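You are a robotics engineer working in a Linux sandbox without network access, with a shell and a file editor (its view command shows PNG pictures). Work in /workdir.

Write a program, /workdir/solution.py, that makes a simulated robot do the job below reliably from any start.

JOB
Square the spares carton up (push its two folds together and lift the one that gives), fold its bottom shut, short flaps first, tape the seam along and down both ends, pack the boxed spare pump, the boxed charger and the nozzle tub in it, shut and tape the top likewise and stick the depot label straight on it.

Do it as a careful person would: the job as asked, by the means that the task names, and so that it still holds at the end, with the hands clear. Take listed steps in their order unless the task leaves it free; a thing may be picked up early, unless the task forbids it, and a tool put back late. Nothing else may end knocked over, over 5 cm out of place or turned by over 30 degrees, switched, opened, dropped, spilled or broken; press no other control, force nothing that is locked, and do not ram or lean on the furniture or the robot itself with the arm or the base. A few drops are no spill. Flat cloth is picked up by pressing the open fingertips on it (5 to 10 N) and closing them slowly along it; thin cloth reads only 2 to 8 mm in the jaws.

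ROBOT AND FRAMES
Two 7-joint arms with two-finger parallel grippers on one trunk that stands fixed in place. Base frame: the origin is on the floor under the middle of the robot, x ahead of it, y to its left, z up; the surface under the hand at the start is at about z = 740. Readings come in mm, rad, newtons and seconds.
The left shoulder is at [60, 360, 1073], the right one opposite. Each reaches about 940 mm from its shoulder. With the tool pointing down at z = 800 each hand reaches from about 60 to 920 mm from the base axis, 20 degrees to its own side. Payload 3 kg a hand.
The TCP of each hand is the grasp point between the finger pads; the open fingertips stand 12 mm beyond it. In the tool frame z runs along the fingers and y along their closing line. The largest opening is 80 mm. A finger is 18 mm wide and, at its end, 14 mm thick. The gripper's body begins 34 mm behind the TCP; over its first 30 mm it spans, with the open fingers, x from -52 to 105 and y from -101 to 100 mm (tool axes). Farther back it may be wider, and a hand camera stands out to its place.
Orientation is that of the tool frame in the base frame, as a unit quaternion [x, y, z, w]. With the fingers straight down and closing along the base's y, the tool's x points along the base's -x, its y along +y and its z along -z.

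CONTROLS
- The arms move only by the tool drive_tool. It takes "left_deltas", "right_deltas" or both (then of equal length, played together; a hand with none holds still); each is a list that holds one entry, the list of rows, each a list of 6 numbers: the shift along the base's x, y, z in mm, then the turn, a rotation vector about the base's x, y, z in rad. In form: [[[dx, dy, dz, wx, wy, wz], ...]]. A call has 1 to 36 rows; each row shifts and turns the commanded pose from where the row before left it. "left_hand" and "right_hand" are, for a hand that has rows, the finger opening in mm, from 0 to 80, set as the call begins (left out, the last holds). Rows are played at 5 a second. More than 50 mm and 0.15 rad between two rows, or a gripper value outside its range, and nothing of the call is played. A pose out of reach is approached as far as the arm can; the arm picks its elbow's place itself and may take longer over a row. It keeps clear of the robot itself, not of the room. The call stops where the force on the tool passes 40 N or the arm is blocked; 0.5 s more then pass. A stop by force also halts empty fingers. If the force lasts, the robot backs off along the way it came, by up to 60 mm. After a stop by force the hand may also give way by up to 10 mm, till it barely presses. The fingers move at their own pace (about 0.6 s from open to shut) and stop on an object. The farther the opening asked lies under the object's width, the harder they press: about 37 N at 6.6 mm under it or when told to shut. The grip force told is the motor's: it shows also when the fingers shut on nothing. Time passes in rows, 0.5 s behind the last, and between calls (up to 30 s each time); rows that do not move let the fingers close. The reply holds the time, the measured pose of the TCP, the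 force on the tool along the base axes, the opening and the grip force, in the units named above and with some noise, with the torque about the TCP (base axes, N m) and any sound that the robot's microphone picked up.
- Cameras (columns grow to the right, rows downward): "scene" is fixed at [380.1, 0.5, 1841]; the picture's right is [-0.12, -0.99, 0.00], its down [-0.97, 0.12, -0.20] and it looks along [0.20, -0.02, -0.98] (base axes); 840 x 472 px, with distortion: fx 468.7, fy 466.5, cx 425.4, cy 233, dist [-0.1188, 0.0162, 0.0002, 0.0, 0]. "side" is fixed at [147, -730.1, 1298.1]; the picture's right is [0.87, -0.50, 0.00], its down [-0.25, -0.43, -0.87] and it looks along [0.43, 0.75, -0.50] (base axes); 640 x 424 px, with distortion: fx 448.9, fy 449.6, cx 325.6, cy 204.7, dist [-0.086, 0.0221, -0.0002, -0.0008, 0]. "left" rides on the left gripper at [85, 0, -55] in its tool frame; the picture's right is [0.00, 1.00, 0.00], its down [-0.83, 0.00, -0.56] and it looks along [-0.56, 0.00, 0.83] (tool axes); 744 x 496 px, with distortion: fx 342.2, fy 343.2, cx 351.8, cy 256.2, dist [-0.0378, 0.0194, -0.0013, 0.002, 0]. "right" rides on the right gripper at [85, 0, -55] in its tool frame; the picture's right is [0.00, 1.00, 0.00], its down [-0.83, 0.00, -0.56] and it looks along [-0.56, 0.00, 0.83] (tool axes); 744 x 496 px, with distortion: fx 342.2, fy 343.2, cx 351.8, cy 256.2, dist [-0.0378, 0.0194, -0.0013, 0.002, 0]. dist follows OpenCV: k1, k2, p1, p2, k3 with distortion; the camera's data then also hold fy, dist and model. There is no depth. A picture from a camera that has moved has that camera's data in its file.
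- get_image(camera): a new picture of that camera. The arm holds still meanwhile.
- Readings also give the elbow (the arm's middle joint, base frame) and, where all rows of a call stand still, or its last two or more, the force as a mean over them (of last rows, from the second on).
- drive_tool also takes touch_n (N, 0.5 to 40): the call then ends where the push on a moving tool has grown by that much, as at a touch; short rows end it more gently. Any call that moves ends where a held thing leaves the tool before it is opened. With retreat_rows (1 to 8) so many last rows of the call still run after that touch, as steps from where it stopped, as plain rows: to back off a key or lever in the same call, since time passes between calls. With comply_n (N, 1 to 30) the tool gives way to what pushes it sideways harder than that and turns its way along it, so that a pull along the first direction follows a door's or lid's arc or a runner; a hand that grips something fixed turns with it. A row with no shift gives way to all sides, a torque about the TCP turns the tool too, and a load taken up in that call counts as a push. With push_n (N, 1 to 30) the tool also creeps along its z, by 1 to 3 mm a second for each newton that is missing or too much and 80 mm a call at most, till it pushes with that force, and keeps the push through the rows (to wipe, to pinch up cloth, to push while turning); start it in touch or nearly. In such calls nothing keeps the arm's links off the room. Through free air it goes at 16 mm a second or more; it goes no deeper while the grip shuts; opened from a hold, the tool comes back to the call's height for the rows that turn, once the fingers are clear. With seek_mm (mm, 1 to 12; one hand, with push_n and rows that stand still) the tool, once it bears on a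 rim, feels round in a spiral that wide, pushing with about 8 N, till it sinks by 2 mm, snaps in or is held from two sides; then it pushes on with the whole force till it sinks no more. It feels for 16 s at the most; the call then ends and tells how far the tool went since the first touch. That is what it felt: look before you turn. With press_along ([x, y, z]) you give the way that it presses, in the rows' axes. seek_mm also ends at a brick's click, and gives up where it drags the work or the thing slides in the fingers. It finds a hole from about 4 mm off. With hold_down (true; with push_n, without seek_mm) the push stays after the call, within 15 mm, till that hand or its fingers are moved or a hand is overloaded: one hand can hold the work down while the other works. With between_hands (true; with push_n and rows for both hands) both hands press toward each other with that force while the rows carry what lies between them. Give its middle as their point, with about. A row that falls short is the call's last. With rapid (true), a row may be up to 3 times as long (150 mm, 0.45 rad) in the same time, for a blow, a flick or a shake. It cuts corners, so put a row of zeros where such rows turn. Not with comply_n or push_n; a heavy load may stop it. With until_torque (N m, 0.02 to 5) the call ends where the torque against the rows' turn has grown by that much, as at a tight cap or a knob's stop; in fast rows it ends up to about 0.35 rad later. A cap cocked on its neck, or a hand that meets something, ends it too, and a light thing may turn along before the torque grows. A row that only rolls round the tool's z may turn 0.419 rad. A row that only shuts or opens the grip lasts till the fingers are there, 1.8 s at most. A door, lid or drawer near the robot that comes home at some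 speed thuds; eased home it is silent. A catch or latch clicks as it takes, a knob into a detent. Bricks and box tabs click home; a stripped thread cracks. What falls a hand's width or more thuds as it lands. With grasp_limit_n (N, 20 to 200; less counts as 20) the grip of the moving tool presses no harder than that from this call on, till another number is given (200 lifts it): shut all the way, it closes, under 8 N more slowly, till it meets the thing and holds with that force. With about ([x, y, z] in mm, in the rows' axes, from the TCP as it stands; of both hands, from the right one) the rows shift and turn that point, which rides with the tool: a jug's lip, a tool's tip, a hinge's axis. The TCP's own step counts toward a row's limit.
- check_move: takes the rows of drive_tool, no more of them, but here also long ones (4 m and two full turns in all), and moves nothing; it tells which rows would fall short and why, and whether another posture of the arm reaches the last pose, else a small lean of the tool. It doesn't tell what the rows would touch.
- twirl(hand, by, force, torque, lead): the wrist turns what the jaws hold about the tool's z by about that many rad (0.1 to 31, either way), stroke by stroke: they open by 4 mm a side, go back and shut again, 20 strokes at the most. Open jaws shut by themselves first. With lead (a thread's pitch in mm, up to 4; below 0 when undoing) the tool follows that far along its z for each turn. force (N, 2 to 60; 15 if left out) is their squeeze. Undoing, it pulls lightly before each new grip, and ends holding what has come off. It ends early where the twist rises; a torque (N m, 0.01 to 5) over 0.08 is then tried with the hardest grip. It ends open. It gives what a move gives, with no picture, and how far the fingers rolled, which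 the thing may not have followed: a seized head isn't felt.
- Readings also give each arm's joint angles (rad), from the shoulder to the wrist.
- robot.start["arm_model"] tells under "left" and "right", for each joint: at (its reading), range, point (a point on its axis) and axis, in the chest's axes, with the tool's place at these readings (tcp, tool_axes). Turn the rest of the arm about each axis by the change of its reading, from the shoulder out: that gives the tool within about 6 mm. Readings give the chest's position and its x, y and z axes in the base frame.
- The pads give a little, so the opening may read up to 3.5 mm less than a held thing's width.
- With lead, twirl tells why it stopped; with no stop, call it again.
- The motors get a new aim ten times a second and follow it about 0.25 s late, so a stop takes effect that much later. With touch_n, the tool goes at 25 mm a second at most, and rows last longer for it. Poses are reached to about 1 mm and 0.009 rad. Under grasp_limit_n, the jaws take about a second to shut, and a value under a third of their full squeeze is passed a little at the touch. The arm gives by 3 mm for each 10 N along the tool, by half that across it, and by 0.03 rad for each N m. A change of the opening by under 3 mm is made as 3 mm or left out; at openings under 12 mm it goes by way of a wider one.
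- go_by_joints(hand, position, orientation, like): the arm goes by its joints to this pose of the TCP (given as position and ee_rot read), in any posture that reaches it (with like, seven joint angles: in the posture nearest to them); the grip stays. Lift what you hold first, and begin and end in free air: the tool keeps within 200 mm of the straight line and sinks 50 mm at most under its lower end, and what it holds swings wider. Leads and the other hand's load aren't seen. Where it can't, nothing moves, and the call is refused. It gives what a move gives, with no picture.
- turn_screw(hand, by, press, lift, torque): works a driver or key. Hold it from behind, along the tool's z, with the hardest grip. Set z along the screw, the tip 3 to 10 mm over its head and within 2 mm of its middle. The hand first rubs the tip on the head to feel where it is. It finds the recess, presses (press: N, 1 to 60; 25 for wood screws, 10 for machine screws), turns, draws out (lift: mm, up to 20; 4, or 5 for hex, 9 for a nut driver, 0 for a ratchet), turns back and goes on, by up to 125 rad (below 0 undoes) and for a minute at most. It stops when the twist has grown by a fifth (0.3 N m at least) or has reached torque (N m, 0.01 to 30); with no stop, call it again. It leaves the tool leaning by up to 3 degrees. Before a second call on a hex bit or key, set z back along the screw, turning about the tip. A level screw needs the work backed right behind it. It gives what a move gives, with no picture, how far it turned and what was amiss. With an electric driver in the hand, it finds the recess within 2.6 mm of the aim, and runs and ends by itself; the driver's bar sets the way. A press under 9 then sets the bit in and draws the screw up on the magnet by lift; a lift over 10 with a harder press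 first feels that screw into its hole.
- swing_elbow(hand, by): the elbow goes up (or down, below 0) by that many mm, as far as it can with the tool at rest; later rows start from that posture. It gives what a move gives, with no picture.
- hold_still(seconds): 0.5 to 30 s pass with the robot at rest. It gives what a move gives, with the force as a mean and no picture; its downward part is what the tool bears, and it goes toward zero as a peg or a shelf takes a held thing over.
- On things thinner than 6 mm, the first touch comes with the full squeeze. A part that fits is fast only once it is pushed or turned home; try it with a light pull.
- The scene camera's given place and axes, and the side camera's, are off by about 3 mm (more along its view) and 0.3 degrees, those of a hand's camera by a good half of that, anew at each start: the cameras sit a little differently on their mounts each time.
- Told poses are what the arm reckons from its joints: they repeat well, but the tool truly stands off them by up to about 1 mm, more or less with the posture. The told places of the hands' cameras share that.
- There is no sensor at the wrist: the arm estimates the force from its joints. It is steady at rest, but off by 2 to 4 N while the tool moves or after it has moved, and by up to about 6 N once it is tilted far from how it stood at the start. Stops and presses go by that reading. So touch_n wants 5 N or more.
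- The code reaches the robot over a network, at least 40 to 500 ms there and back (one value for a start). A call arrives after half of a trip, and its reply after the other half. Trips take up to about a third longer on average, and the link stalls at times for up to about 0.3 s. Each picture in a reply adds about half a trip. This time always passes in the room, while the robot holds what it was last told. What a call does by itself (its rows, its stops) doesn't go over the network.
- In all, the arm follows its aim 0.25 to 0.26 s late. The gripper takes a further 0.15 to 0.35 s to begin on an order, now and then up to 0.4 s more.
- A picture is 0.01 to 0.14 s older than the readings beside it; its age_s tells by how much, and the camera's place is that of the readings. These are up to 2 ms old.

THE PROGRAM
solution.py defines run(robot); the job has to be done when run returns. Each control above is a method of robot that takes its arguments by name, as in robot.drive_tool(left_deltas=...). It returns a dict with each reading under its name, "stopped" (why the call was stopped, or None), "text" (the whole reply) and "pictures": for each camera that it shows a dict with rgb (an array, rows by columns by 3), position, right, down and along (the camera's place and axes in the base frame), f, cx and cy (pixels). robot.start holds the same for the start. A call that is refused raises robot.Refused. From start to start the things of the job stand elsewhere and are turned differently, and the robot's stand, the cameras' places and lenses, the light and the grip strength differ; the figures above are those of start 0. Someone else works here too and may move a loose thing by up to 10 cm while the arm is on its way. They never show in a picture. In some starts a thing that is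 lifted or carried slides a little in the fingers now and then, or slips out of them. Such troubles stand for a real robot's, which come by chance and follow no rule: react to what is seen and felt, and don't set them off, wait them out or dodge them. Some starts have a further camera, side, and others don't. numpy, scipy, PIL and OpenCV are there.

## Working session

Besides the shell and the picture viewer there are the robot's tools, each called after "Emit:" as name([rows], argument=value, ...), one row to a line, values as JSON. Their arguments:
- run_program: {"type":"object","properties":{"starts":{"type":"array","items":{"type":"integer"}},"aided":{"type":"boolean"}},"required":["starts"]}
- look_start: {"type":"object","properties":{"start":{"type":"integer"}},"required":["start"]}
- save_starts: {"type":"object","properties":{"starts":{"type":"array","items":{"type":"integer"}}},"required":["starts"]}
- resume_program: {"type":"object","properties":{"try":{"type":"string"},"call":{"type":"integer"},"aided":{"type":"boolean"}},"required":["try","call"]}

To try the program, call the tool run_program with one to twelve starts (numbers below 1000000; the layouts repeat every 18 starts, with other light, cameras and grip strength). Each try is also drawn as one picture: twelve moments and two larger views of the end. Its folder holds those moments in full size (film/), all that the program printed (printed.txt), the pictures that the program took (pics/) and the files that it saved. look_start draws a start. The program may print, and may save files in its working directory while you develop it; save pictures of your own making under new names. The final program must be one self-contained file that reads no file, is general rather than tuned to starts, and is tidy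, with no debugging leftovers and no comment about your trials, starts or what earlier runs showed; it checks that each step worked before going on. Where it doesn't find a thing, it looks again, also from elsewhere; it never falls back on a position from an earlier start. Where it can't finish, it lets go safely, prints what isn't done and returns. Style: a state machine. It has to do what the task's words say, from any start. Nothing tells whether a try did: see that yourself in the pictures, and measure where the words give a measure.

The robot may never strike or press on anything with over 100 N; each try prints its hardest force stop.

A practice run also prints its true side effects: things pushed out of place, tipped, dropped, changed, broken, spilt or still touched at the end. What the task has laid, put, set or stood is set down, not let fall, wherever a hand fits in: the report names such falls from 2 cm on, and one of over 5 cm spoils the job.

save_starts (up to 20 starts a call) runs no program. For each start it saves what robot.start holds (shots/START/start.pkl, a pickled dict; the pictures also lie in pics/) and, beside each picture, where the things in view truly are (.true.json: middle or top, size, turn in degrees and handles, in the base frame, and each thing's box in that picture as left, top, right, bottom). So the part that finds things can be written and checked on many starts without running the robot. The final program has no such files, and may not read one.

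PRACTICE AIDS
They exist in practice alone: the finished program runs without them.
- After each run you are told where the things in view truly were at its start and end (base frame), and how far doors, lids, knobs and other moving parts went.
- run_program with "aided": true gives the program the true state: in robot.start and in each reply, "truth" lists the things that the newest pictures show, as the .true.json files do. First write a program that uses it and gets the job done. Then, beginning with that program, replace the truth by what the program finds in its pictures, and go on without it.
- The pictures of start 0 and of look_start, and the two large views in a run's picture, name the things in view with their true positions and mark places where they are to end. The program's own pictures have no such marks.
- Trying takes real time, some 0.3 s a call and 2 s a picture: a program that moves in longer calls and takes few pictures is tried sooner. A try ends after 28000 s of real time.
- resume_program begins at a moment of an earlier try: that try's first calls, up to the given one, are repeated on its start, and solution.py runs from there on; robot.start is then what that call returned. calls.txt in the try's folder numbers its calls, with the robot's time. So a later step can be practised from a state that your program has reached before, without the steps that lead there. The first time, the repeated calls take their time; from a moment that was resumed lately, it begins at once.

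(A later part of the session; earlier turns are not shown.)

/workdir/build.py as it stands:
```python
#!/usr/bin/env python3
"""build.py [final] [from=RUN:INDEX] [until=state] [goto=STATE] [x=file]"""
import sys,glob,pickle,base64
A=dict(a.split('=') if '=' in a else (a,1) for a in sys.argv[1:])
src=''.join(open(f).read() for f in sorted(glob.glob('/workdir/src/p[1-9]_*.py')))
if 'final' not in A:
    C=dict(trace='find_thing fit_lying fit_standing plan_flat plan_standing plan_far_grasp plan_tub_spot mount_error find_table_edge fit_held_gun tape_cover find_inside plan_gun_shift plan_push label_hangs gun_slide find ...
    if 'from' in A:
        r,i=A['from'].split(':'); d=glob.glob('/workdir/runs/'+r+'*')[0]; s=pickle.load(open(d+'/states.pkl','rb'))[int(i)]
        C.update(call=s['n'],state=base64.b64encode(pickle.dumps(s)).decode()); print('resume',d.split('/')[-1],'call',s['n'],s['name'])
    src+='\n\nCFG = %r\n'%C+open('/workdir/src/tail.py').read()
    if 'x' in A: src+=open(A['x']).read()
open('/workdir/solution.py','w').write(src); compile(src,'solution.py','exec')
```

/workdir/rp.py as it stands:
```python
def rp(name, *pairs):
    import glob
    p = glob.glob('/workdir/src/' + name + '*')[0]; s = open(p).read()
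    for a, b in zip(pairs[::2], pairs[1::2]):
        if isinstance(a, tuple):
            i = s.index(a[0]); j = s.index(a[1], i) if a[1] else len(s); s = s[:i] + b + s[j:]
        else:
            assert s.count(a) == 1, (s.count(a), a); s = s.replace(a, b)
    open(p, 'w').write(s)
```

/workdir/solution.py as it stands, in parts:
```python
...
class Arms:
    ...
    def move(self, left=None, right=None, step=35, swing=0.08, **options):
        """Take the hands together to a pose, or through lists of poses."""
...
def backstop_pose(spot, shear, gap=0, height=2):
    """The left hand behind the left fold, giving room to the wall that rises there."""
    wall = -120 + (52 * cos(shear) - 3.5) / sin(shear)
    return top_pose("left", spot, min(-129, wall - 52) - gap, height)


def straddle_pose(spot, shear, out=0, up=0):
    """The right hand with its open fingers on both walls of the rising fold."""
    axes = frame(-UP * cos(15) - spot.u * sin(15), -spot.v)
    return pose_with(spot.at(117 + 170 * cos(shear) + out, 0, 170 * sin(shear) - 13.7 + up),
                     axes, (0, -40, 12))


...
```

View /workdir/tmp/m.png

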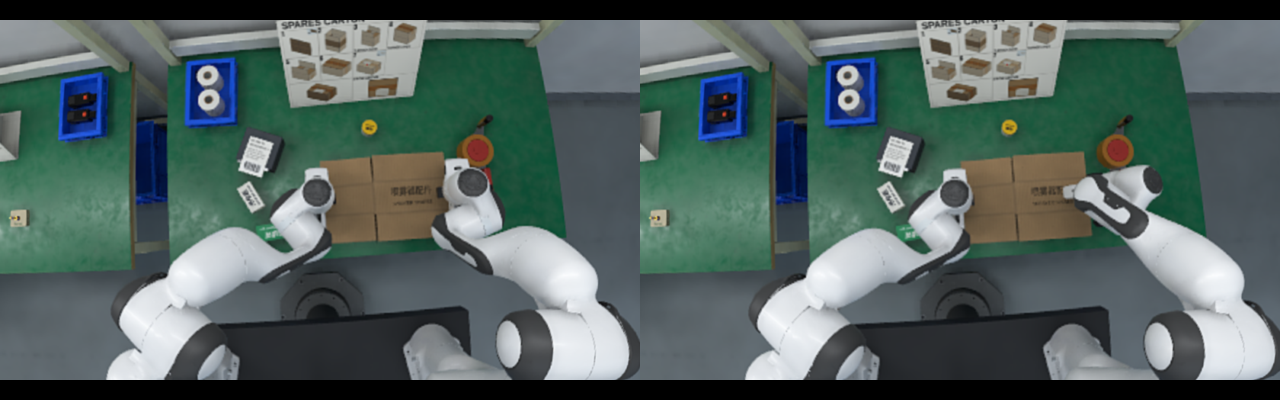

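```bash
cd /workdir && python3 - <<'E'
from rp import rp
rp('p5', """        arms.move(backstop_pose(spot, start, 9), straddle_pose(spot, start, 15, 6), step=15)
""", """        arms.move([backstop_pose(spot, start, 9, height) for height in (14, 8, 5, 3)],
                  straddle_pose(spot, start, 15, 6), step=15)
""")
E
./build.py final && python3 mock.py 4; diff solution_089.py solution.py; grep -n -i -E "truth|open\(|pickle|imwrite|debug" solution.py; grep -n "#" solution.py | cut -c1-140; grep -n "print(" solution.py; cp solution.py solution_091.py
```

```text
['299:0', '452:7', '402:12x', '405:4']
1496c1496,1497
<         arms.move(backstop_pose(spot, start, 9), straddle_pose(spot, start, 15, 6), step=15)
---
>         arms.move([backstop_pose(spot, start, 9, height) for height in (14, 8, 5, 3)],
>                   straddle_pose(spot, start, 15, 6), step=15)
17:# ---------------------------------------------------------------- geometry
140:# ---------------------------------------------------------------- the things
148:GUN_RESTS = {0: (29, 0), 180: (26, 0), 90: (47, 8), -90: (52, 21)}  # roll: height, slope
195:# ---------------------------------------------------------------- the robot's shape
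243:# ---------------------------------------------------------------- seeing
613:# ---------------------------------------------------------------- moving
788:# ---------------------------------------------------------------- poses of the hands
905:# ---------------------------------------------------------------- finding room
1156:# ---------------------------------------------------------------- the job
1189:STOWAGE = {"pump": (1, 10, 24), "charger": (-1, 8, 22), "tub": (0, 0, 0)}  # end, lean, offset
1229:    # ---- looking
1331:    # ---- after a trouble
1381:    # ---- making room
1454:    # ---- squaring up
1560:    # ---- folding
1613:    # ---- taping
1751:    # ---- a fallen gun
1828:    # ---- packing
1965:    # ---- labelling
1225:        print(f"Trouble in {state.name}: {trouble}")
1378:        print("Not done: " + ", ".join(words for words, _ in self.to_do))
```

```bash
cd /workdir && cmp solution.py solution_091.py && echo same && ls runs | tail -2
```

```text
same
089_start146
090_start135
```

Emit:
run_program(starts=[147,148,149,150,151,152,153,154,155,156,157,158])

```text
start 147: the program ran to its end; ended at 853 s after 383 calls; force stops 0; side effects: none; picture: runs/091_start147/film.png
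truly, at the start (base frame, mm): spares carton middle [579.0, -118.0, 742.0], turned -64.0 degrees; boxed spare pump middle [487.0, 130.0, 763.0], turned -142.0 degrees; spares carton inside top [539.0, -138.0, 828.0], turned -64.0 degrees; boxed charger middle [709.0, 242.0, 759.0], turned -141.0 degrees; nozzle tub middle [833.0, -87.0, 759.0], turned -158.0 degrees; depot label middle [745.0, 87.0, 815.0], turned -75.0 degrees; spares carton left bottom flap middle [483.0, -127.0, 749.0], turned to 0.0 degrees (shut 90.0, open 0.0); spares carton front bottom flap middle [495.0, -160.0, 742.0], turned to 0.0 degrees (shut 90.0, open 0.0); label feeder middle [770.0, 94.0, 777.0], turned -75.0 degrees; spares carton left wall middle [563.0, -87.0, 749.0], turned to 2.0 degrees (shut 90.0, open 0.0); spares carton back bottom flap middle [570.0, -312.0, 752.0], turned to 0.0 degrees (shut 90.0, open 0.0); spares carton back wall middle [655.0, -271.0, 752.0], turned to 178.0 degrees (shut 90.0, open 0.0); spares carton right bottom flap middle [590.0, -342.0, 745.0], turned to -0.0 degrees (shut 90.0, open 0.0); spares carton left top flap middle [644.0, -47.0, 749.0], turned to 0.0 degrees (shut 90.0, open 0.0); spares carton front top flap middle [663.0, -77.0, 742.0], turned to 0.0 degrees (shut 90.0, open 0.0); spares carton right wall middle [670.0, -302.0, 745.0], turned to 2.0 degrees (shut 90.0, open 0.0)
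truly, at the end (base frame, mm): spares carton middle [639.0, -135.0, 792.0], turned -68.0 degrees; boxed spare pump middle [608.0, -247.0, 770.0], turned -160.0 degrees; spares carton inside top [558.0, -167.0, 748.0], turned -68.0 degrees; boxed charger middle [521.0, -93.0, 766.0], turned -141.0 degrees; nozzle tub middle [574.0, -163.0, 762.0], turned 104.0 degrees; depot label middle [601.0, -154.0, 845.0], turned -158.0 degrees; spares carton left top flap middle [529.0, -95.0, 839.0], turned to 90.0 degrees (shut 90.0, open 0.0); spares carton right top flap middle [587.0, -241.0, 839.0], turned to 90.0 degrees (shut 90.0, open 0.0); spares carton left wall middle [513.0, -55.0, 792.0], turned to 89.4 degrees (shut 90.0, open 0.0); spares carton right wall middle [603.0, -281.0, 792.0], turned to 89.4 degrees (shut 90.0, open 0.0); red tape gun middle [701.0, -509.0, 769.0], turned 33.0 degrees; spares carton front top flap middle [598.0, -151.0, 843.0], turned to 90.2 degrees (shut 90.0, open 0.0); spares carton back top flap middle [518.0, -185.0, 843.0], turned to 90.2 degrees (shut 90.0, open 0.0); spares carton left bottom flap middle [529.0, -95.0, 745.0], turned to 89.7 degrees (shut 90.0, open 0.0); spares carton right bottom flap middle [587.0, -241.0, 745.0], turned to 89.7 degrees (shut 90.0, open 0.0); spares carton back wall middle [478.0, -201.0, 792.0], turned to 90.6 degrees (shut 90.0, open 0.0)
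truly, parts that move: spares carton left bottom flap turns from 90 (shut) to 0 (open) degrees: 0 at the start, 0 to 100.8 on the way, 89.7 at the end; spares carton front bottom flap turns from 90 (shut) to 0 (open) degrees: 0 at the start, 0 to 90.3 on the way, 90 at the end; spares carton left wall turns from 90 (shut) to 0 (open) degrees: 2 at the start, 2 to 129.1 on the way, 89.4 at the end; spares carton back bottom flap turns from 90 (shut) to 0 (open) degrees: 0 at the start, -2.5 to 90.3 on the way, 90 at the end; spares carton back wall turns from 90 (shut) to 0 (open) degrees: 178 at the start, 50.9 to 178 on the way, 90.6 at the end; spares carton right bottom flap turns from 90 (shut) to 0 (open) degrees: -0 at the start, -0 to 101.1 on the way, 89.7 at the end; spares carton left top flap turns from 90 (shut) to 0 (open) degrees: 0 at the start, 0 to 100.6 on the way, 90 at the end; spares carton front top flap turns from 90 (shut) to 0 (open) degrees: 0 at the start, -4.4 to 90.3 on the way, 90.2 at the end

start 148: the program ran to its end; ended at 852 s after 364 calls; force stops 0; side effects: none; picture: runs/091_start148/film.png
truly, at the start (base frame, mm): spares carton middle [504.0, -127.0, 742.0], turned -64.0 degrees; boxed spare pump middle [473.0, 117.0, 763.0], turned 123.0 degrees; spares carton inside top [464.0, -147.0, 828.0], turned -64.0 degrees; boxed charger middle [464.0, 274.0, 759.0], turned -158.0 degrees; nozzle tub middle [723.0, -50.0, 759.0], turned -28.0 degrees; depot label middle [653.0, 165.0, 815.0], turned -109.0 degrees; spares carton left wall middle [489.0, -95.0, 749.0], turned to 2.0 degrees (shut 90.0, open 0.0); spares carton back wall middle [580.0, -279.0, 752.0], turned to 178.0 degrees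 (shut 90.0, open 0.0); spares carton front top flap middle [588.0, -85.0, 742.0], turned to 0.0 degrees (shut 90.0, open 0.0); spares carton left top flap middle [569.0, -55.0, 749.0], turned to 0.0 degrees (shut 90.0, open 0.0); spares carton front bottom flap middle [420.0, -169.0, 742.0], turned to 0.0 degrees (shut 90.0, open 0.0); spares carton left bottom flap middle [408.0, -135.0, 749.0], turned to 0.0 degrees (shut 90.0, open 0.0); spares carton back top flap middle [664.0, -237.0, 752.0], turned to 0.0 degrees (shut 90.0, open 0.0); spares carton back bottom flap middle [496.0, -321.0, 752.0], turned to 0.0 degrees (shut 90.0, open 0.0); spares carton right bottom flap middle [515.0, -350.0, 745.0], turned to -0.0 degrees (shut 90.0, open 0.0); label feeder middle [678.0, 157.0, 777.0], turned -109.0 degrees
truly, at the end (base frame, mm): spares carton middle [619.0, -154.0, 792.0], turned -68.0 degrees; boxed spare pump middle [587.0, -264.0, 770.0], turned -162.0 degrees; spares carton inside top [538.0, -186.0, 748.0], turned -68.0 degrees; boxed charger middle [518.0, -97.0, 766.0], turned -150.0 degrees; nozzle tub middle [554.0, -182.0, 762.0], turned 173.0 degrees; depot label middle [579.0, -170.0, 845.0], turned -158.0 degrees; spares carton left top flap middle [509.0, -113.0, 839.0], turned to 90.0 degrees (shut 90.0, open 0.0); spares carton right top flap middle [567.0, -259.0, 839.0], turned to 90.0 degrees (shut 90.0, open 0.0); spares carton left wall middle [493.0, -73.0, 792.0], turned to 89.9 degrees (shut 90.0, open 0.0); spares carton right wall middle [583.0, -299.0, 792.0], turned to 89.9 degrees (shut 90.0, open 0.0); red tape gun middle [612.0, -572.0, 769.0], turned -9.0 degrees; spares carton front top flap middle [578.0, -170.0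, 843.0], turned to 90.2 degrees (shut 90.0, open 0.0); spares carton back top flap middle [497.0, -202.0, 843.0], turned to 90.2 degrees (shut 90.0, open 0.0); spares carton left bottom flap middle [509.0, -113.0, 745.0], turned to 89.7 degrees (shut 90.0, open 0.0); spares carton right bottom flap middle [567.0, -259.0, 745.0], turned to 89.7 degrees (shut 90.0, open 0.0); label feeder middle [678.0, 156.0, 777.0], turned -109.0 degrees
truly, parts that move: spares carton left wall turns from 90 (shut) to 0 (open) degrees: 2 at the start, 2 to 130.2 on the way, 89.9 at the end; spares carton back wall turns from 90 (shut) to 0 (open) degrees: 178 at the start, 49.8 to 178 on the way, 90.1 at the end; spares carton front top flap turns from 90 (shut) to 0 (open) degrees: 0 at the start, -3.3 to 90.3 on the way, 90.2 at the end; spares carton left top flap turns from 90 (shut) to 0 (open) degrees: 0 at the start, 0 to 100.6 on the way, 90 at the end; spares carton front bottom flap turns from 90 (shut) to 0 (open) degrees: 0 at the start, 0 to 90.3 on the way, 90 at the end; spares carton left bottom flap turns from 90 (shut) to 0 (open) degrees: 0 at the start, 0 to 101.9 on the way, 89.7 at the end; spares carton back top flap turns from 90 (shut) to 0 (open) degrees: 0 at the start, 0 to 90.3 on the way, 90.2 at the end; spares carton back bottom flap turns from 90 (shut) to 0 (open) degrees: 0 at the start, -2.3 to 90.3 on the way, 90 at the end

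start 149: the program ran to its end; ended at 1240 s after 517 calls; force stops 0; side effects: none; picture: runs/091_start149/film.png
truly, at the start (base frame, mm): spares carton middle [588.0, -165.0, 742.0], turned -84.0 degrees; boxed spare pump middle [594.0, 57.0, 763.0], turned 169.0 degrees; spares carton inside top [544.0, -170.0, 828.0], turned -84.0 degrees; boxed charger middle [563.0, 164.0, 759.0], turned -2.0 degrees; nozzle tub middle [813.0, -372.0, 759.0], turned -23.0 degrees; depot label middle [784.0, 44.0, 815.0], turned -68.0 degrees; spares carton back bottom flap middle [513.0, -344.0, 752.0], turned to 0.0 degrees (shut 90.0, open 0.0); spares carton back wall middle [606.0, -334.0, 752.0], turned to 178.0 degrees (shut 90.0, open 0.0); spares carton right bottom flap middle [520.0, -378.0, 745.0], turned to -0.0 degrees (shut 90.0, open 0.0); spares carton right wall middle [610.0, -369.0, 745.0], turned to 2.0 degrees (shut 90.0, open 0.0); spares carton back top flap middle [699.0, -324.0, 752.0], turned to 0.0 degrees (shut 90.0, open 0.0); spares carton right top flap middle [699.0, -359.0, 745.0], turned to -0.0 degrees (shut 90.0, open 0.0); spares carton front bottom flap middle [495.0, -175.0, 742.0], turned to 0.0 degrees (shut 90.0, open 0.0); spares carton left bottom flap middle [495.0, -140.0, 749.0], turned to 0.0 degrees (shut 90.0, open 0.0); spares carton left wall middle [584.0, -130.0, 749.0], turned to 2.0 degrees (shut 90.0, open 0.0); spares carton front top flap middle [681.0, -155.0, 742.0], turned to 0.0 degrees (shut 90.0, open 0.0)
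truly, at the end (base frame, mm): spares carton middle [622.0, -196.0, 792.0], turned -68.0 degrees; boxed spare pump middle [590.0, -307.0, 770.0], turned -161.0 degrees; spares carton inside top [542.0, -228.0, 748.0], turned -68.0 degrees; boxed charger middle [522.0, -138.0, 766.0], turned 26.0 degrees; nozzle tub middle [557.0, -225.0, 762.0], turned -123.0 degrees; depot label middle [581.0, -217.0, 845.0], turned -158.0 degrees; spares carton left top flap middle [512.0, -156.0, 839.0], turned to 89.9 degrees (shut 90.0, open 0.0); spares carton right top flap middle [571.0, -302.0, 839.0], turned to 89.9 degrees (shut 90.0, open 0.0); spares carton left wall middle [496.0, -116.0, 792.0], turned to 89.8 degrees (shut 90.0, open 0.0); spares carton right wall middle [587.0, -342.0, 792.0], turned to 89.8 degrees (shut 90.0, open 0.0); red tape gun middle [674.0, -610.0, 769.0], turned 29.0 degrees; spares carton back top flap middle [501.0, -245.0, 843.0], turned to 90.1 degrees (shut 90.0, open 0.0); spares carton front top flap middle [582.0, -212.0, 843.0], turned to 90.2 degrees (shut 90.0, open 0.0); spares carton left bottom flap middle [512.0, -156.0, 745.0], turned to 89.7 degrees (shut 90.0, open 0.0); spares carton right bottom flap middle [571.0, -302.0, 745.0], turned to 89.7 degrees (shut 90.0, open 0.0); spares carton back wall middle [461.0, -262.0, 792.0], turned to 90.2 degrees (shut 90.0, open 0.0)
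truly, parts that move: spares carton back bottom flap turns from 90 (shut) to 0 (open) degrees: 0 at the start, -2.5 to 90.3 on the way, 90 at the end; spares carton back wall turns from 90 (shut) to 0 (open) degrees: 178 at the start, 52.1 to 178 on the way, 90.2 at the end; spares carton right bottom flap turns from 90 (shut) to 0 (open) degrees: -0 at the start, -0 to 101.6 on the way, 89.7 at the end; spares carton right wall turns from 90 (shut) to 0 (open) degrees: 2 at the start, 2 to 127.9 on the way, 89.8 at the end; spares carton back top flap turns from 90 (shut) to 0 (open) degrees: 0 at the start, 0 to 90.3 on the way, 90.1 at the end; spares carton right top flap turns from 90 (shut) to 0 (open) degrees: -0 at the start, -0 to 101.3 on the way, 89.9 at the end; spares carton front bottom flap turns from 90 (shut) to 0 (open) degrees: 0 at the start, 0 to 90.3 on the way, 90 at the end; spares carton left bottom flap turns from 90 (shut) to 0 (open) degrees: 0 at the start, 0 to 100.8 on the way, 89.7 at the end
Trouble in CHECK_TAPE: no strip runs along the seam and down both ends yet
Trouble in PACK: the pump slipped out of the left hand

start 150: the program ran to its end; ended at 829 s after 342 calls; force stops 0; side effects: none; picture: runs/091_start150/film.png
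truly, at the start (base frame, mm): spares carton middle [682.0, -116.0, 742.0], turned -116.0 degrees; boxed spare pump middle [475.0, 37.0, 763.0], turned -11.0 degrees; spares carton inside top [641.0, -97.0, 828.0], turned -116.0 degrees; boxed charger middle [476.0, 232.0, 759.0], turned 160.0 degrees; nozzle tub middle [774.0, -387.0, 759.0], turned -60.0 degrees; depot label middle [626.0, 118.0, 815.0], turned -77.0 degrees; label feeder middle [651.0, 124.0, 777.0], turned -77.0 degrees; spares carton back wall middle [608.0, -269.0, 752.0], turned to 178.0 degrees (shut 90.0, open 0.0); spares carton back top flap middle [693.0, -310.0, 752.0], turned to 0.0 degrees (shut 90.0, open 0.0); spares carton right bottom flap middle [512.0, -262.0, 745.0], turned to -0.0 degrees (shut 90.0, open 0.0); spares carton back bottom flap middle [523.0, -229.0, 752.0], turned to 0.0 degrees (shut 90.0, open 0.0); label roll middle [908.0, 255.0, 778.0], turned -91.0 degrees; red tape gun middle [616.0, -608.0, 769.0], turned -13.0 degrees; spares carton front top flap middle [766.0, -157.0, 742.0], turned to 0.0 degrees (shut 90.0, open 0.0); spares carton front bottom flap middle [597.0, -75.0, 742.0], turned to 0.0 degrees (shut 90.0, open 0.0); spares carton left wall middle [697.0, -84.0, 749.0], turned to 2.0 degrees (shut 90.0, open 0.0)
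truly, at the end (base frame, mm): spares carton middle [603.0, -200.0, 792.0], turned -69.0 degrees; boxed spare pump middle [570.0, -311.0, 770.0], turned 19.0 degrees; spares carton inside top [522.0, -230.0, 748.0], turned -69.0 degrees; boxed charger middle [503.0, -137.0, 766.0], turned -156.0 degrees; nozzle tub middle [537.0, -223.0, 762.0], turned -38.0 degrees; depot label middle [562.0, -216.0, 845.0], turned -159.0 degrees; spares carton right top flap middle [550.0, -304.0, 839.0], turned to 89.9 degrees (shut 90.0, open 0.0); spares carton left top flap middle [494.0, -157.0, 839.0], turned to 89.9 degrees (shut 90.0, open 0.0); spares carton right wall middle [565.0, -345.0, 792.0], turned to 89.8 degrees (shut 90.0, open 0.0); spares carton left wall middle [479.0, -117.0, 792.0], turned to 89.8 degrees (shut 90.0, open 0.0); red tape gun middle [624.0, -607.0, 769.0], turned -12.0 degrees; spares carton back top flap middle [481.0, -246.0, 843.0], turned to 90.0 degrees (shut 90.0, open 0.0); spares carton front top flap middle [563.0, -215.0, 843.0], turned to 90.2 degrees (shut 90.0, open 0.0); spares carton right bottom flap middle [550.0, -304.0, 745.0], turned to 89.7 degrees (shut 90.0, open 0.0); spares carton left bottom flap middle [494.0, -157.0, 745.0], turned to 89.7 degrees (shut 90.0, open 0.0); label feeder middle [651.0, 124.0, 777.0], turned -77.0 degrees
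truly, parts that move: spares carton back wall turns from 90 (shut) to 0 (open) degrees: 178 at the start, 49.4 to 178 on the way, 90.2 at the end; spares carton back top flap turns from 90 (shut) to 0 (open) degrees: 0 at the start, 0 to 90.2 on the way, 90 at the end; spares carton right bottom flap turns from 90 (shut) to 0 (open) degrees: -0 at the start, -0 to 101.3 on the way, 89.7 at the end; spares carton back bottom flap turns from 90 (shut) to 0 (open) degrees: 0 at the start, -2.2 to 90.3 on the way, 90 at the end; spares carton front top flap turns from 90 (shut) to 0 (open) degrees: 0 at the start, -3.5 to 90.3 on the way, 90.2 at the end; spares carton front bottom flap turns from 90 (shut) to 0 (open) degrees: 0 at the start, 0 to 90.1 on the way, 90 at the end; spares carton left wall turns from 90 (shut) to 0 (open) degrees: 2 at the start, 2 to 130.6 on the way, 89.8 at the end; spares carton left top flap turns from 90 (shut) to 0 (open) degrees: 0 at the start, 0 to 98.9 on the way, 89.9 at the end

start 151: the program ran to its end; ended at 926 s after 412 calls; force stops 0; side effects: none; picture: runs/091_start151/film.png
truly, at the start (base frame, mm): spares carton middle [585.0, -115.0, 742.0], turned -102.0 degrees; boxed spare pump middle [533.0, 88.0, 763.0], turned 69.0 degrees; spares carton inside top [542.0, -106.0, 828.0], turned -102.0 degrees; boxed charger middle [553.0, 234.0, 759.0], turned 150.0 degrees; nozzle tub middle [823.0, -264.0, 759.0], turned 65.0 degrees; depot label middle [712.0, 200.0, 815.0], turned -108.0 degrees; spares carton back wall middle [549.0, -281.0, 752.0], turned to 178.0 degrees (shut 90.0, open 0.0); spares carton back bottom flap middle [458.0, -262.0, 752.0], turned to 0.0 degrees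 (shut 90.0, open 0.0); spares carton right wall middle [542.0, -316.0, 745.0], turned to 2.0 degrees (shut 90.0, open 0.0); spares carton right bottom flap middle [454.0, -297.0, 745.0], turned to -0.0 degrees (shut 90.0, open 0.0); spares carton back top flap middle [641.0, -301.0, 752.0], turned to 0.0 degrees (shut 90.0, open 0.0); spares carton right top flap middle [630.0, -335.0, 745.0], turned to -0.0 degrees (shut 90.0, open 0.0); spares carton front bottom flap middle [494.0, -96.0, 742.0], turned to 0.0 degrees (shut 90.0, open 0.0); label feeder middle [736.0, 192.0, 777.0], turned -108.0 degrees; spares carton left wall middle [593.0, -81.0, 749.0], turned to 2.0 degrees (shut 90.0, open 0.0); spares carton front top flap middle [677.0, -135.0, 742.0], turned to 0.0 degrees (shut 90.0, open 0.0)
truly, at the end (base frame, mm): spares carton middle [641.0, -154.0, 792.0], turned -68.0 degrees; boxed spare pump middle [608.0, -264.0, 770.0], turned 18.0 degrees; spares carton inside top [561.0, -186.0, 748.0], turned -68.0 degrees; boxed charger middle [541.0, -96.0, 766.0], turned -154.0 degrees; nozzle tub middle [576.0, -182.0, 762.0], turned 87.0 degrees; depot label middle [602.0, -170.0, 845.0], turned -158.0 degrees; spares carton left top flap middle [531.0, -113.0, 839.0], turned to 89.9 degrees (shut 90.0, open 0.0); spares carton right top flap middle [590.0, -259.0, 839.0], turned to 89.9 degrees (shut 90.0, open 0.0); spares carton left wall middle [515.0, -73.0, 792.0], turned to 89.9 degrees (shut 90.0, open 0.0); spares carton right wall middle [606.0, -299.0, 792.0], turned to 89.9 degrees (shut 90.0, open 0.0); red tape gun middle [660.0, -546.0, 769.0], turned 17.0 degrees; spares carton front top flap middle [601.0, -170.0, 843.0], turned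 to 90.2 degrees (shut 90.0, open 0.0); spares carton back top flap middle [520.0, -203.0, 843.0], turned to 90.2 degrees (shut 90.0, open 0.0); spares carton left bottom flap middle [531.0, -113.0, 745.0], turned to 89.7 degrees (shut 90.0, open 0.0); spares carton right bottom flap middle [590.0, -259.0, 745.0], turned to 89.7 degrees (shut 90.0, open 0.0); spares carton back wall middle [480.0, -219.0, 792.0], turned to 90.1 degrees (shut 90.0, open 0.0)
truly, parts that move: spares carton back wall turns from 90 (shut) to 0 (open) degrees: 178 at the start, 50.3 to 178 on the way, 90.1 at the end; spares carton back bottom flap turns from 90 (shut) to 0 (open) degrees: 0 at the start, -2.3 to 90.3 on the way, 90 at the end; spares carton right wall turns from 90 (shut) to 0 (open) degrees: 2 at the start, 2 to 129.7 on the way, 89.9 at the end; spares carton right bottom flap turns from 90 (shut) to 0 (open) degrees: -0 at the start, -0 to 100.6 on the way, 89.7 at the end; spares carton back top flap turns from 90 (shut) to 0 (open) degrees: 0 at the start, -0.2 to 90.3 on the way, 90.2 at the end; spares carton right top flap turns from 90 (shut) to 0 (open) degrees: -0 at the start, -0 to 101 on the way, 89.9 at the end; spares carton front bottom flap turns from 90 (shut) to 0 (open) degrees: 0 at the start, 0 to 90.3 on the way, 90 at the end; spares carton left wall turns from 90 (shut) to 0 (open) degrees: 2 at the start, 2 to 129.7 on the way, 89.9 at the end
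Trouble in PACK: the fingers missed the charger

start 152: the program ran to its end; ended at 920 s after 355 calls; force stops 0; side effects: none; picture: runs/091_start152/film.png
truly, at the start (base frame, mm): spares carton middle [576.0, -133.0, 742.0], turned -76.0 degrees; boxed spare pump middle [502.0, 95.0, 763.0], turned 134.0 degrees; spares carton inside top [533.0, -144.0, 828.0], turned -76.0 degrees; boxed charger middle [686.0, 117.0, 759.0], turned 119.0 degrees; nozzle tub middle [784.0, -77.0, 759.0], turned -27.0 degrees; depot label middle [828.0, 88.0, 815.0], turned -90.0 degrees; spares carton front bottom flap middle [485.0, -156.0, 742.0], turned to 0.0 degrees (shut 90.0, open 0.0); spares carton left bottom flap middle [480.0, -121.0, 749.0], turned to 0.0 degrees (shut 90.0, open 0.0); spares carton back bottom flap middle [527.0, -321.0, 752.0], turned to 0.0 degrees (shut 90.0, open 0.0); spares carton left wall middle [567.0, -99.0, 749.0], turned to 2.0 degrees (shut 90.0, open 0.0); spares carton back wall middle [618.0, -298.0, 752.0], turned to 178.0 degrees (shut 90.0, open 0.0); spares carton right bottom flap middle [540.0, -354.0, 745.0], turned to -0.0 degrees (shut 90.0, open 0.0); spares carton right wall middle [627.0, -332.0, 745.0], turned to 2.0 degrees (shut 90.0, open 0.0); spares carton left top flap middle [655.0, -77.0, 749.0], turned to 0.0 degrees (shut 90.0, open 0.0); spares carton front top flap middle [667.0, -110.0, 742.0], turned to 0.0 degrees (shut 90.0, open 0.0); spares carton back top flap middle [709.0, -274.0, 752.0], turned to 0.0 degrees (shut 90.0, open 0.0)
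truly, at the end (base frame, mm): spares carton middle [638.0, -166.0, 792.0], turned -68.0 degrees; boxed spare pump middle [605.0, -278.0, 770.0], turned -161.0 degrees; spares carton inside top [557.0, -199.0, 748.0], turned -68.0 degrees; boxed charger middle [545.0, -107.0, 766.0], turned -154.0 degrees; nozzle tub middle [574.0, -195.0, 762.0], turned -145.0 degrees; depot label middle [598.0, -186.0, 845.0], turned -158.0 degrees; spares carton left top flap middle [528.0, -126.0, 839.0], turned to 89.9 degrees (shut 90.0, open 0.0); spares carton right top flap middle [587.0, -272.0, 839.0], turned to 89.9 degrees (shut 90.0, open 0.0); spares carton left wall middle [511.0, -86.0, 792.0], turned to 89.8 degrees (shut 90.0, open 0.0); spares carton right wall middle [603.0, -312.0, 792.0], turned to 89.8 degrees (shut 90.0, open 0.0); red tape gun middle [672.0, -560.0, 769.0], turned 5.0 degrees; spares carton front top flap middle [598.0, -182.0, 843.0], turned to 90.2 degrees (shut 90.0, open 0.0); spares carton back top flap middle [517.0, -216.0, 843.0], turned to 90.2 degrees (shut 90.0, open 0.0); spares carton left bottom flap middle [528.0, -126.0, 745.0], turned to 89.7 degrees (shut 90.0, open 0.0); spares carton right bottom flap middle [587.0, -272.0, 745.0], turned to 89.7 degrees (shut 90.0, open 0.0); spares carton back wall middle [477.0, -232.0, 792.0], turned to 90.2 degrees (shut 90.0, open 0.0)
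truly, parts that move: spares carton front bottom flap turns from 90 (shut) to 0 (open) degrees: 0 at the start, 0 to 90.4 on the way, 90 at the end; spares carton left bottom flap turns from 90 (shut) to 0 (open) degrees: 0 at the start, 0 to 100.7 on the way, 89.7 at the end; spares carton back bottom flap turns from 90 (shut) to 0 (open) degrees: 0 at the start, -2.6 to 90.3 on the way, 90 at the end; spares carton left wall turns from 90 (shut) to 0 (open) degrees: 2 at the start, 2 to 129.3 on the way, 89.8 at the end; spares carton back wall turns from 90 (shut) to 0 (open) degrees: 178 at the start, 50.7 to 178 on the way, 90.2 at the end; spares carton right bottom flap turns from 90 (shut) to 0 (open) degrees: -0 at the start, -0 to 100 on the way, 89.7 at the end; spares carton right wall turns from 90 (shut) to 0 (open) degrees: 2 at the start, 2 to 129.3 on the way, 89.8 at the end; spares carton left top flap turns from 90 (shut) to 0 (open) degrees: 0 at the start, 0 to 99.9 on the way, 89.9 at the end

start 153: the program ran to its end; ended at 956 s after 369 calls; force stops 0; side effects: none; picture: runs/091_start153/film.png
truly, at the start (base frame, mm): spares carton middle [580.0, -140.0, 742.0], turned -94.0 degrees; boxed spare pump middle [470.0, 117.0, 763.0], turned 96.0 degrees; spares carton inside top [535.0, -137.0, 828.0], turned -94.0 degrees; boxed charger middle [584.0, 188.0, 759.0], turned 28.0 degrees; nozzle tub middle [836.0, -208.0, 759.0], turned 76.0 degrees; depot label middle [704.0, 157.0, 815.0], turned -112.0 degrees; spares carton back bottom flap middle [474.0, -303.0, 752.0], turned to 0.0 degrees (shut 90.0, open 0.0); spares carton front bottom flap middle [486.0, -134.0, 742.0], turned to 0.0 degrees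 (shut 90.0, open 0.0); spares carton left bottom flap middle [493.0, -99.0, 749.0], turned to 0.0 degrees (shut 90.0, open 0.0); spares carton back wall middle [568.0, -310.0, 752.0], turned to 178.0 degrees (shut 90.0, open 0.0); spares carton right bottom flap middle [476.0, -339.0, 745.0], turned to -0.0 degrees (shut 90.0, open 0.0); spares carton left wall middle [582.0, -105.0, 749.0], turned to 2.0 degrees (shut 90.0, open 0.0); spares carton right wall middle [565.0, -345.0, 745.0], turned to 2.0 degrees (shut 90.0, open 0.0); spares carton back top flap middle [661.0, -317.0, 752.0], turned to 0.0 degrees (shut 90.0, open 0.0); spares carton front top flap middle [673.0, -147.0, 742.0], turned to 0.0 degrees (shut 90.0, open 0.0); spares carton left top flap middle [672.0, -112.0, 749.0], turned to 0.0 degrees (shut 90.0, open 0.0)
truly, at the end (base frame, mm): spares carton middle [619.0, -151.0, 792.0], turned -69.0 degrees; boxed spare pump middle [589.0, -261.0, 770.0], turned -161.0 degrees; spares carton inside top [538.0, -182.0, 748.0], turned -69.0 degrees; boxed charger middle [523.0, -92.0, 766.0], turned -155.0 degrees; nozzle tub middle [555.0, -179.0, 762.0], turned 118.0 degrees; depot label middle [578.0, -169.0, 845.0], turned -159.0 degrees; spares carton left top flap middle [510.0, -110.0, 839.0], turned to 90.0 degrees (shut 90.0, open 0.0); spares carton right top flap middle [566.0, -257.0, 839.0], turned to 90.0 degrees (shut 90.0, open 0.0); spares carton left wall middle [494.0, -70.0, 792.0], turned to 89.1 degrees (shut 90.0, open 0.0); spares carton right wall middle [582.0, -297.0, 792.0], turned to 89.1 degrees (shut 90.0, open 0.0); red tape gun middle [650.0, -563.0, 769.0], turned 2.0 degrees; spares carton front top flap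 middle [578.0, -166.0, 843.0], turned to 90.3 degrees (shut 90.0, open 0.0); spares carton back top flap middle [498.0, -200.0, 843.0], turned to 90.2 degrees (shut 90.0, open 0.0); spares carton left bottom flap middle [510.0, -110.0, 745.0], turned to 89.7 degrees (shut 90.0, open 0.0); spares carton right bottom flap middle [566.0, -257.0, 745.0], turned to 89.7 degrees (shut 90.0, open 0.0); spares carton back wall middle [458.0, -216.0, 792.0], turned to 90.9 degrees (shut 90.0, open 0.0)
truly, parts that move: spares carton back bottom flap turns from 90 (shut) to 0 (open) degrees: 0 at the start, -2.9 to 90.3 on the way, 90 at the end; spares carton front bottom flap turns from 90 (shut) to 0 (open) degrees: 0 at the start, 0 to 90.3 on the way, 90 at the end; spares carton left bottom flap turns from 90 (shut) to 0 (open) degrees: 0 at the start, 0 to 100.5 on the way, 89.7 at the end; spares carton back wall turns from 90 (shut) to 0 (open) degrees: 178 at the start, 50.1 to 178 on the way, 90.9 at the end; spares carton right bottom flap turns from 90 (shut) to 0 (open) degrees: -0 at the start, -0 to 101.3 on the way, 89.7 at the end; spares carton left wall turns from 90 (shut) to 0 (open) degrees: 2 at the start, 2 to 129.9 on the way, 89.1 at the end; spares carton right wall turns from 90 (shut) to 0 (open) degrees: 2 at the start, 2 to 129.9 on the way, 89.1 at the end; spares carton back top flap turns from 90 (shut) to 0 (open) degrees: 0 at the start, 0 to 90.3 on the way, 90.2 at the end

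start 154: the program ran to its end; ended at 1173 s after 508 calls; force stops 0; side effects: none; picture: runs/091_start154/film.png
truly, at the start (base frame, mm): spares carton middle [673.0, -68.0, 742.0], turned -89.0 degrees; boxed spare pump middle [656.0, 326.0, 763.0], turned -80.0 degrees; spares carton inside top [629.0, -69.0, 828.0], turned -89.0 degrees; boxed charger middle [548.0, 338.0, 759.0], turned 9.0 degrees; nozzle tub middle [837.0, -241.0, 759.0], turned -174.0 degrees; depot label middle [659.0, 138.0, 815.0], turned -85.0 degrees; spares carton back bottom flap middle [583.0, -240.0, 752.0], turned to 0.0 degrees (shut 90.0, open 0.0); spares carton right bottom flap middle [588.0, -275.0, 745.0], turned to -0.0 degrees (shut 90.0, open 0.0); spares carton back wall middle [677.0, -238.0, 752.0], turned to 178.0 degrees (shut 90.0, open 0.0); spares carton front bottom flap middle [579.0, -70.0, 742.0], turned to 0.0 degrees (shut 90.0, open 0.0); spares carton right wall middle [677.0, -273.0, 745.0], turned to 2.0 degrees (shut 90.0, open 0.0); spares carton left bottom flap middle [582.0, -35.0, 749.0], turned to 0.0 degrees (shut 90.0, open 0.0); spares carton left wall middle [672.0, -33.0, 749.0], turned to 2.0 degrees (shut 90.0, open 0.0); label feeder middle [685.0, 140.0, 777.0], turned -85.0 degrees; spares carton back top flap middle [771.0, -236.0, 752.0], turned to 0.0 degrees (shut 90.0, open 0.0); spares carton right top flap middle [767.0, -271.0, 745.0], turned to -0.0 degrees (shut 90.0, open 0.0)
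truly, at the end (base frame, mm): spares carton middle [637.0, -137.0, 792.0], turned -68.0 degrees; boxed spare pump middle [585.0, -245.0, 770.0], turned 7.0 degrees; spares carton inside top [557.0, -169.0, 748.0], turned -68.0 degrees; boxed charger middle [538.0, -79.0, 766.0], turned 26.0 degrees; nozzle tub middle [576.0, -164.0, 767.0], turned -157.0 degrees; depot label middle [598.0, -156.0, 845.0], turned -158.0 degrees; spares carton left top flap middle [528.0, -96.0, 839.0], turned to 90.0 degrees (shut 90.0, open 0.0); spares carton right top flap middle [586.0, -242.0, 839.0], turned to 90.0 degrees (shut 90.0, open 0.0); spares carton left wall middle [512.0, -56.0, 792.0], turned to 89.8 degrees (shut 90.0, open 0.0); spares carton right wall middle [602.0, -283.0, 792.0], turned to 89.8 degrees (shut 90.0, open 0.0); red tape gun middle [634.0, -538.0, 769.0], turned 28.0 degrees; spares carton front top flap middle [597.0, -153.0, 843.0], turned to 90.2 degrees (shut 90.0, open 0.0); spares carton back top flap middle [516.0, -186.0, 843.0], turned to 90.2 degrees (shut 90.0, open 0.0); spares carton left bottom flap middle [528.0, -96.0, 745.0], turned to 89.7 degrees (shut 90.0, open 0.0); spares carton right bottom flap middle [586.0, -242.0, 745.0], turned to 89.7 degrees (shut 90.0, open 0.0); label feeder middle [685.0, 140.0, 777.0], turned -85.0 degrees
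truly, parts that move: spares carton back bottom flap turns from 90 (shut) to 0 (open) degrees: 0 at the start, -2.6 to 90.3 on the way, 90 at the end; spares carton right bottom flap turns from 90 (shut) to 0 (open) degrees: -0 at the start, -0 to 100.7 on the way, 89.7 at the end; spares carton back wall turns from 90 (shut) to 0 (open) degrees: 178 at the start, 49.6 to 178 on the way, 90.2 at the end; spares carton front bottom flap turns from 90 (shut) to 0 (open) degrees: 0 at the start, 0 to 90.3 on the way, 90 at the end; spares carton right wall turns from 90 (shut) to 0 (open) degrees: 2 at the start, 2 to 130.4 on the way, 89.8 at the end; spares carton left bottom flap turns from 90 (shut) to 0 (open) degrees: 0 at the start, 0 to 99.8 on the way, 89.7 at the end; spares carton left wall turns from 90 (shut) to 0 (open) degrees: 2 at the start, 2 to 130.4 on the way, 89.8 at the end; spares carton back top flap turns from 90 (shut) to 0 (open) degrees: 0 at the start, 0 to 90.3 on the way, 90.2 at the end
Trouble in FETCH_TUB: the fingers missed the tub
Trouble in TAPE: the gun has slid in the fingers
Trouble in RETURN_GUN: the gun slipped out of the right hand
Trouble in CHECK_TAPE: no strip runs along the seam and down both ends yet
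Trouble in RETURN_GUN: the gun has not come to lie in its place

start 155: the program ran to its end; ended at 983 s after 409 calls; force stops 0; side effects: none; picture: runs/091_start155/film.png
truly, at the start (base frame, mm): spares carton middle [589.0, -133.0, 742.0], turned -76.0 degrees; boxed spare pump middle [528.0, 69.0, 763.0], turned -168.0 degrees; spares carton inside top [546.0, -143.0, 828.0], turned -76.0 degrees; boxed charger middle [530.0, 209.0, 759.0], turned -66.0 degrees; nozzle tub middle [822.0, -215.0, 759.0], turned 66.0 degrees; depot label middle [799.0, 106.0, 815.0], turned -65.0 degrees; spares carton back wall middle [629.0, -298.0, 752.0], turned to 178.0 degrees (shut 90.0, open 0.0); spares carton back bottom flap middle [538.0, -320.0, 752.0], turned to 0.0 degrees (shut 90.0, open 0.0); spares carton right wall middle [637.0, -332.0, 745.0], turned to 2.0 degrees (shut 90.0, open 0.0); spares carton right bottom flap middle [550.0, -353.0, 745.0], turned to -0.0 degrees (shut 90.0, open 0.0); spares carton back top flap middle [720.0, -276.0, 752.0], turned to 0.0 degrees (shut 90.0, open 0.0); spares carton front bottom flap middle [498.0, -155.0, 742.0], turned to 0.0 degrees (shut 90.0, open 0.0); spares carton left wall middle [581.0, -99.0, 749.0], turned to 2.0 degrees (shut 90.0, open 0.0); spares carton right top flap middle [725.0, -311.0, 745.0], turned to -0.0 degrees (shut 90.0, open 0.0); spares carton left bottom flap middle [493.0, -120.0, 749.0], turned to 0.0 degrees (shut 90.0, open 0.0); spares carton front top flap middle [680.0, -111.0, 742.0], turned to 0.0 degrees (shut 90.0, open 0.0)
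truly, at the end (base frame, mm): spares carton middle [636.0, -150.0, 792.0], turned -68.0 degrees; boxed spare pump middle [606.0, -260.0, 770.0], turned -162.0 degrees; spares carton inside top [556.0, -183.0, 748.0], turned -68.0 degrees; boxed charger middle [535.0, -92.0, 766.0], turned 26.0 degrees; nozzle tub middle [573.0, -176.0, 762.0], turned 128.0 degrees; depot label middle [597.0, -171.0, 845.0], turned -158.0 degrees; spares carton left top flap middle [526.0, -110.0, 839.0], turned to 90.0 degrees (shut 90.0, open 0.0); spares carton right top flap middle [586.0, -256.0, 839.0], turned to 90.0 degrees (shut 90.0, open 0.0); spares carton left wall middle [510.0, -70.0, 792.0], turned to 89.9 degrees (shut 90.0, open 0.0); red tape gun middle [695.0, -506.0, 769.0], turned 13.0 degrees; spares carton right wall middle [602.0, -296.0, 792.0], turned to 89.9 degrees (shut 90.0, open 0.0); spares carton front top flap middle [596.0, -167.0, 843.0], turned to 90.2 degrees (shut 90.0, open 0.0); spares carton back top flap middle [516.0, -200.0, 843.0], turned to 90.2 degrees (shut 90.0, open 0.0); spares carton left bottom flap middle [526.0, -110.0, 745.0], turned to 89.7 degrees (shut 90.0, open 0.0); spares carton right bottom flap middle [586.0, -256.0, 745.0], turned to 89.7 degrees (shut 90.0, open 0.0); spares carton back wall middle [476.0, -216.0, 792.0], turned to 90.1 degrees (shut 90.0, open 0.0)
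truly, parts that move: spares carton back wall turns from 90 (shut) to 0 (open) degrees: 178 at the start, 49.9 to 178 on the way, 90.1 at the end; spares carton back bottom flap turns from 90 (shut) to 0 (open) degrees: 0 at the start, -2.5 to 90.3 on the way, 90 at the end; spares carton right wall turns from 90 (shut) to 0 (open) degrees: 2 at the start, 2 to 130.1 on the way, 89.9 at the end; spares carton right bottom flap turns from 90 (shut) to 0 (open) degrees: -0 at the start, -0 to 100.9 on the way, 89.7 at the end; spares carton back top flap turns from 90 (shut) to 0 (open) degrees: 0 at the start, 0 to 90.3 on the way, 90.2 at the end; spares carton front bottom flap turns from 90 (shut) to 0 (open) degrees: 0 at the start, 0 to 90.3 on the way, 90 at the end; spares carton left wall turns from 90 (shut) to 0 (open) degrees: 2 at the start, 2 to 130.1 on the way, 89.9 at the end; spares carton right top flap turns from 90 (shut) to 0 (open) degrees: -0 at the start, -0 to 100.6 on the way, 90 at the end
Trouble in PACK: the fingers missed the pump

start 156: the program ran to its end; ended at 942 s after 371 calls; force stops 0; side effects: none; picture: runs/091_start156/film.png
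truly, at the start (base frame, mm): spares carton middle [664.0, -154.0, 742.0], turned -92.0 degrees; boxed spare pump middle [531.0, 90.0, 763.0], turned -53.0 degrees; spares carton inside top [620.0, -152.0, 828.0], turned -92.0 degrees; boxed charger middle [663.0, 155.0, 759.0], turned 98.0 degrees; nozzle tub middle [847.0, -250.0, 759.0], turned 65.0 degrees; depot label middle [772.0, 83.0, 815.0], turned -95.0 degrees; spares carton back wall middle [658.0, -323.0, 752.0], turned to 178.0 degrees (shut 90.0, open 0.0); spares carton back bottom flap middle [564.0, -320.0, 752.0], turned to 0.0 degrees (shut 90.0, open 0.0); spares carton right bottom flap middle [567.0, -355.0, 745.0], turned to -0.0 degrees (shut 90.0, open 0.0); spares carton right wall middle [657.0, -359.0, 745.0], turned to 2.0 degrees (shut 90.0, open 0.0); spares carton back top flap middle [752.0, -327.0, 752.0], turned to 0.0 degrees (shut 90.0, open 0.0); spares carton front bottom flap middle [570.0, -150.0, 742.0], turned to 0.0 degrees (shut 90.0, open 0.0); spares carton right top flap middle [747.0, -362.0, 745.0], turned to -0.0 degrees (shut 90.0, open 0.0); spares carton left bottom flap middle [575.0, -115.0, 749.0], turned to 0.0 degrees (shut 90.0, open 0.0); spares carton left wall middle [665.0, -119.0, 749.0], turned to 2.0 degrees (shut 90.0, open 0.0); spares carton front top flap middle [758.0, -157.0, 742.0], turned to 0.0 degrees (shut 90.0, open 0.0)
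truly, at the end (base frame, mm): spares carton middle [637.0, -150.0, 792.0], turned -68.0 degrees; boxed spare pump middle [608.0, -260.0, 770.0], turned 20.0 degrees; spares carton inside top [557.0, -182.0, 748.0], turned -68.0 degrees; boxed charger middle [543.0, -89.0, 766.0], turned -154.0 degrees; nozzle tub middle [573.0, -175.0, 762.0], turned -33.0 degrees; depot label middle [598.0, -170.0, 845.0], turned -158.0 degrees; spares carton left top flap middle [528.0, -109.0, 839.0], turned to 89.9 degrees (shut 90.0, open 0.0); spares carton right top flap middle [586.0, -255.0, 839.0], turned to 89.9 degrees (shut 90.0, open 0.0); spares carton left wall middle [511.0, -69.0, 792.0], turned to 89.7 degrees (shut 90.0, open 0.0); spares carton right wall middle [602.0, -295.0, 792.0], turned to 89.7 degrees (shut 90.0, open 0.0); red tape gun middle [719.0, -516.0, 769.0], turned 4.0 degrees; spares carton front top flap middle [597.0, -166.0, 843.0], turned to 90.2 degrees (shut 90.0, open 0.0); spares carton back top flap middle [517.0, -199.0, 843.0], turned to 90.1 degrees (shut 90.0, open 0.0); spares carton left bottom flap middle [528.0, -109.0, 745.0], turned to 89.7 degrees (shut 90.0, open 0.0); spares carton right bottom flap middle [586.0, -255.0, 745.0], turned to 89.7 degrees (shut 90.0, open 0.0); spares carton back wall middle [476.0, -215.0, 792.0], turned to 90.3 degrees (shut 90.0, open 0.0)
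truly, parts that move: spares carton back wall turns from 90 (shut) to 0 (open) degrees: 178 at the start, 50.8 to 178 on the way, 90.3 at the end; spares carton back bottom flap turns from 90 (shut) to 0 (open) degrees: 0 at the start, -2.8 to 90.3 on the way, 90 at the end; spares carton right bottom flap turns from 90 (shut) to 0 (open) degrees: -0 at the start, -0 to 101.4 on the way, 89.7 at the end; spares carton right wall turns from 90 (shut) to 0 (open) degrees: 2 at the start, 2 to 129.2 on the way, 89.7 at the end; spares carton back top flap turns from 90 (shut) to 0 (open) degrees: 0 at the start, 0 to 90.3 on the way, 90.1 at the end; spares carton front bottom flap turns from 90 (shut) to 0 (open) degrees: 0 at the start, 0 to 90.3 on the way, 90 at the end; spares carton right top flap turns from 90 (shut) to 0 (open) degrees: -0 at the start, -0 to 101 on the way, 89.9 at the end; spares carton left bottom flap turns from 90 (shut) to 0 (open) degrees: 0 at the start, 0 to 99.4 on the way, 89.7 at the end

start 157: the program ran to its end; ended at 943 s after 390 calls; force stops 0; side effects: none; picture: runs/091_start157/film.png
truly, at the start (base frame, mm): spares carton middle [603.0, -125.0, 742.0], turned -55.0 degrees; boxed spare pump middle [465.0, 84.0, 763.0], turned -88.0 degrees; spares carton inside top [566.0, -151.0, 828.0], turned -55.0 degrees; boxed charger middle [709.0, 176.0, 759.0], turned 41.0 degrees; nozzle tub middle [808.0, -62.0, 759.0], turned 94.0 degrees; depot label middle [818.0, 116.0, 815.0], turned -80.0 degrees; spares carton left bottom flap middle [509.0, -148.0, 749.0], turned to 0.0 degrees (shut 90.0, open 0.0); spares carton front bottom flap middle [526.0, -179.0, 742.0], turned to 0.0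 degrees (shut 90.0, open 0.0); spares carton left wall middle [583.0, -97.0, 749.0], turned to 2.0 degrees (shut 90.0, open 0.0); label feeder middle [843.0, 121.0, 777.0], turned -80.0 degrees; spares carton back bottom flap middle [623.0, -318.0, 752.0], turned to 0.0 degrees (shut 90.0, open 0.0); spares carton left top flap middle [657.0, -45.0, 749.0], turned to 0.0 degrees (shut 90.0, open 0.0); spares carton back wall middle [700.0, -265.0, 752.0], turned to 178.0 degrees (shut 90.0, open 0.0); spares carton right bottom flap middle [646.0, -345.0, 745.0], turned to -0.0 degrees (shut 90.0, open 0.0); spares carton front top flap middle [680.0, -72.0, 742.0], turned to 0.0 degrees (shut 90.0, open 0.0); spares carton right wall middle [720.0, -294.0, 745.0], turned to 2.0 degrees (shut 90.0, open 0.0)
truly, at the end (base frame, mm): spares carton middle [638.0, -139.0, 792.0], turned -68.0 degrees; boxed spare pump middle [611.0, -251.0, 770.0], turned 22.0 degrees; spares carton inside top [558.0, -171.0, 748.0], turned -68.0 degrees; boxed charger middle [521.0, -99.0, 766.0], turned -136.0 degrees; nozzle tub middle [573.0, -167.0, 762.0], turned -3.0 degrees; depot label middle [599.0, -156.0, 845.0], turned -158.0 degrees; spares carton left top flap middle [528.0, -98.0, 839.0], turned to 90.0 degrees (shut 90.0, open 0.0); spares carton right top flap middle [587.0, -244.0, 839.0], turned to 90.0 degrees (shut 90.0, open 0.0); spares carton left wall middle [512.0, -58.0, 792.0], turned to 89.8 degrees (shut 90.0, open 0.0); spares carton right wall middle [603.0, -285.0, 792.0], turned to 89.8 degrees (shut 90.0, open 0.0); red tape gun middle [677.0, -512.0, 769.0], turned 13.0 degrees; spares carton front top flap middle [598.0, -155.0, 843.0], turned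 to 90.2 degrees (shut 90.0, open 0.0); spares carton back top flap middle [517.0, -188.0, 843.0], turned to 90.2 degrees (shut 90.0, open 0.0); spares carton left bottom flap middle [528.0, -98.0, 745.0], turned to 89.7 degrees (shut 90.0, open 0.0); spares carton right bottom flap middle [587.0, -245.0, 745.0], turned to 89.7 degrees (shut 90.0, open 0.0); spares carton back wall middle [477.0, -204.0, 792.0], turned to 90.2 degrees (shut 90.0, open 0.0)
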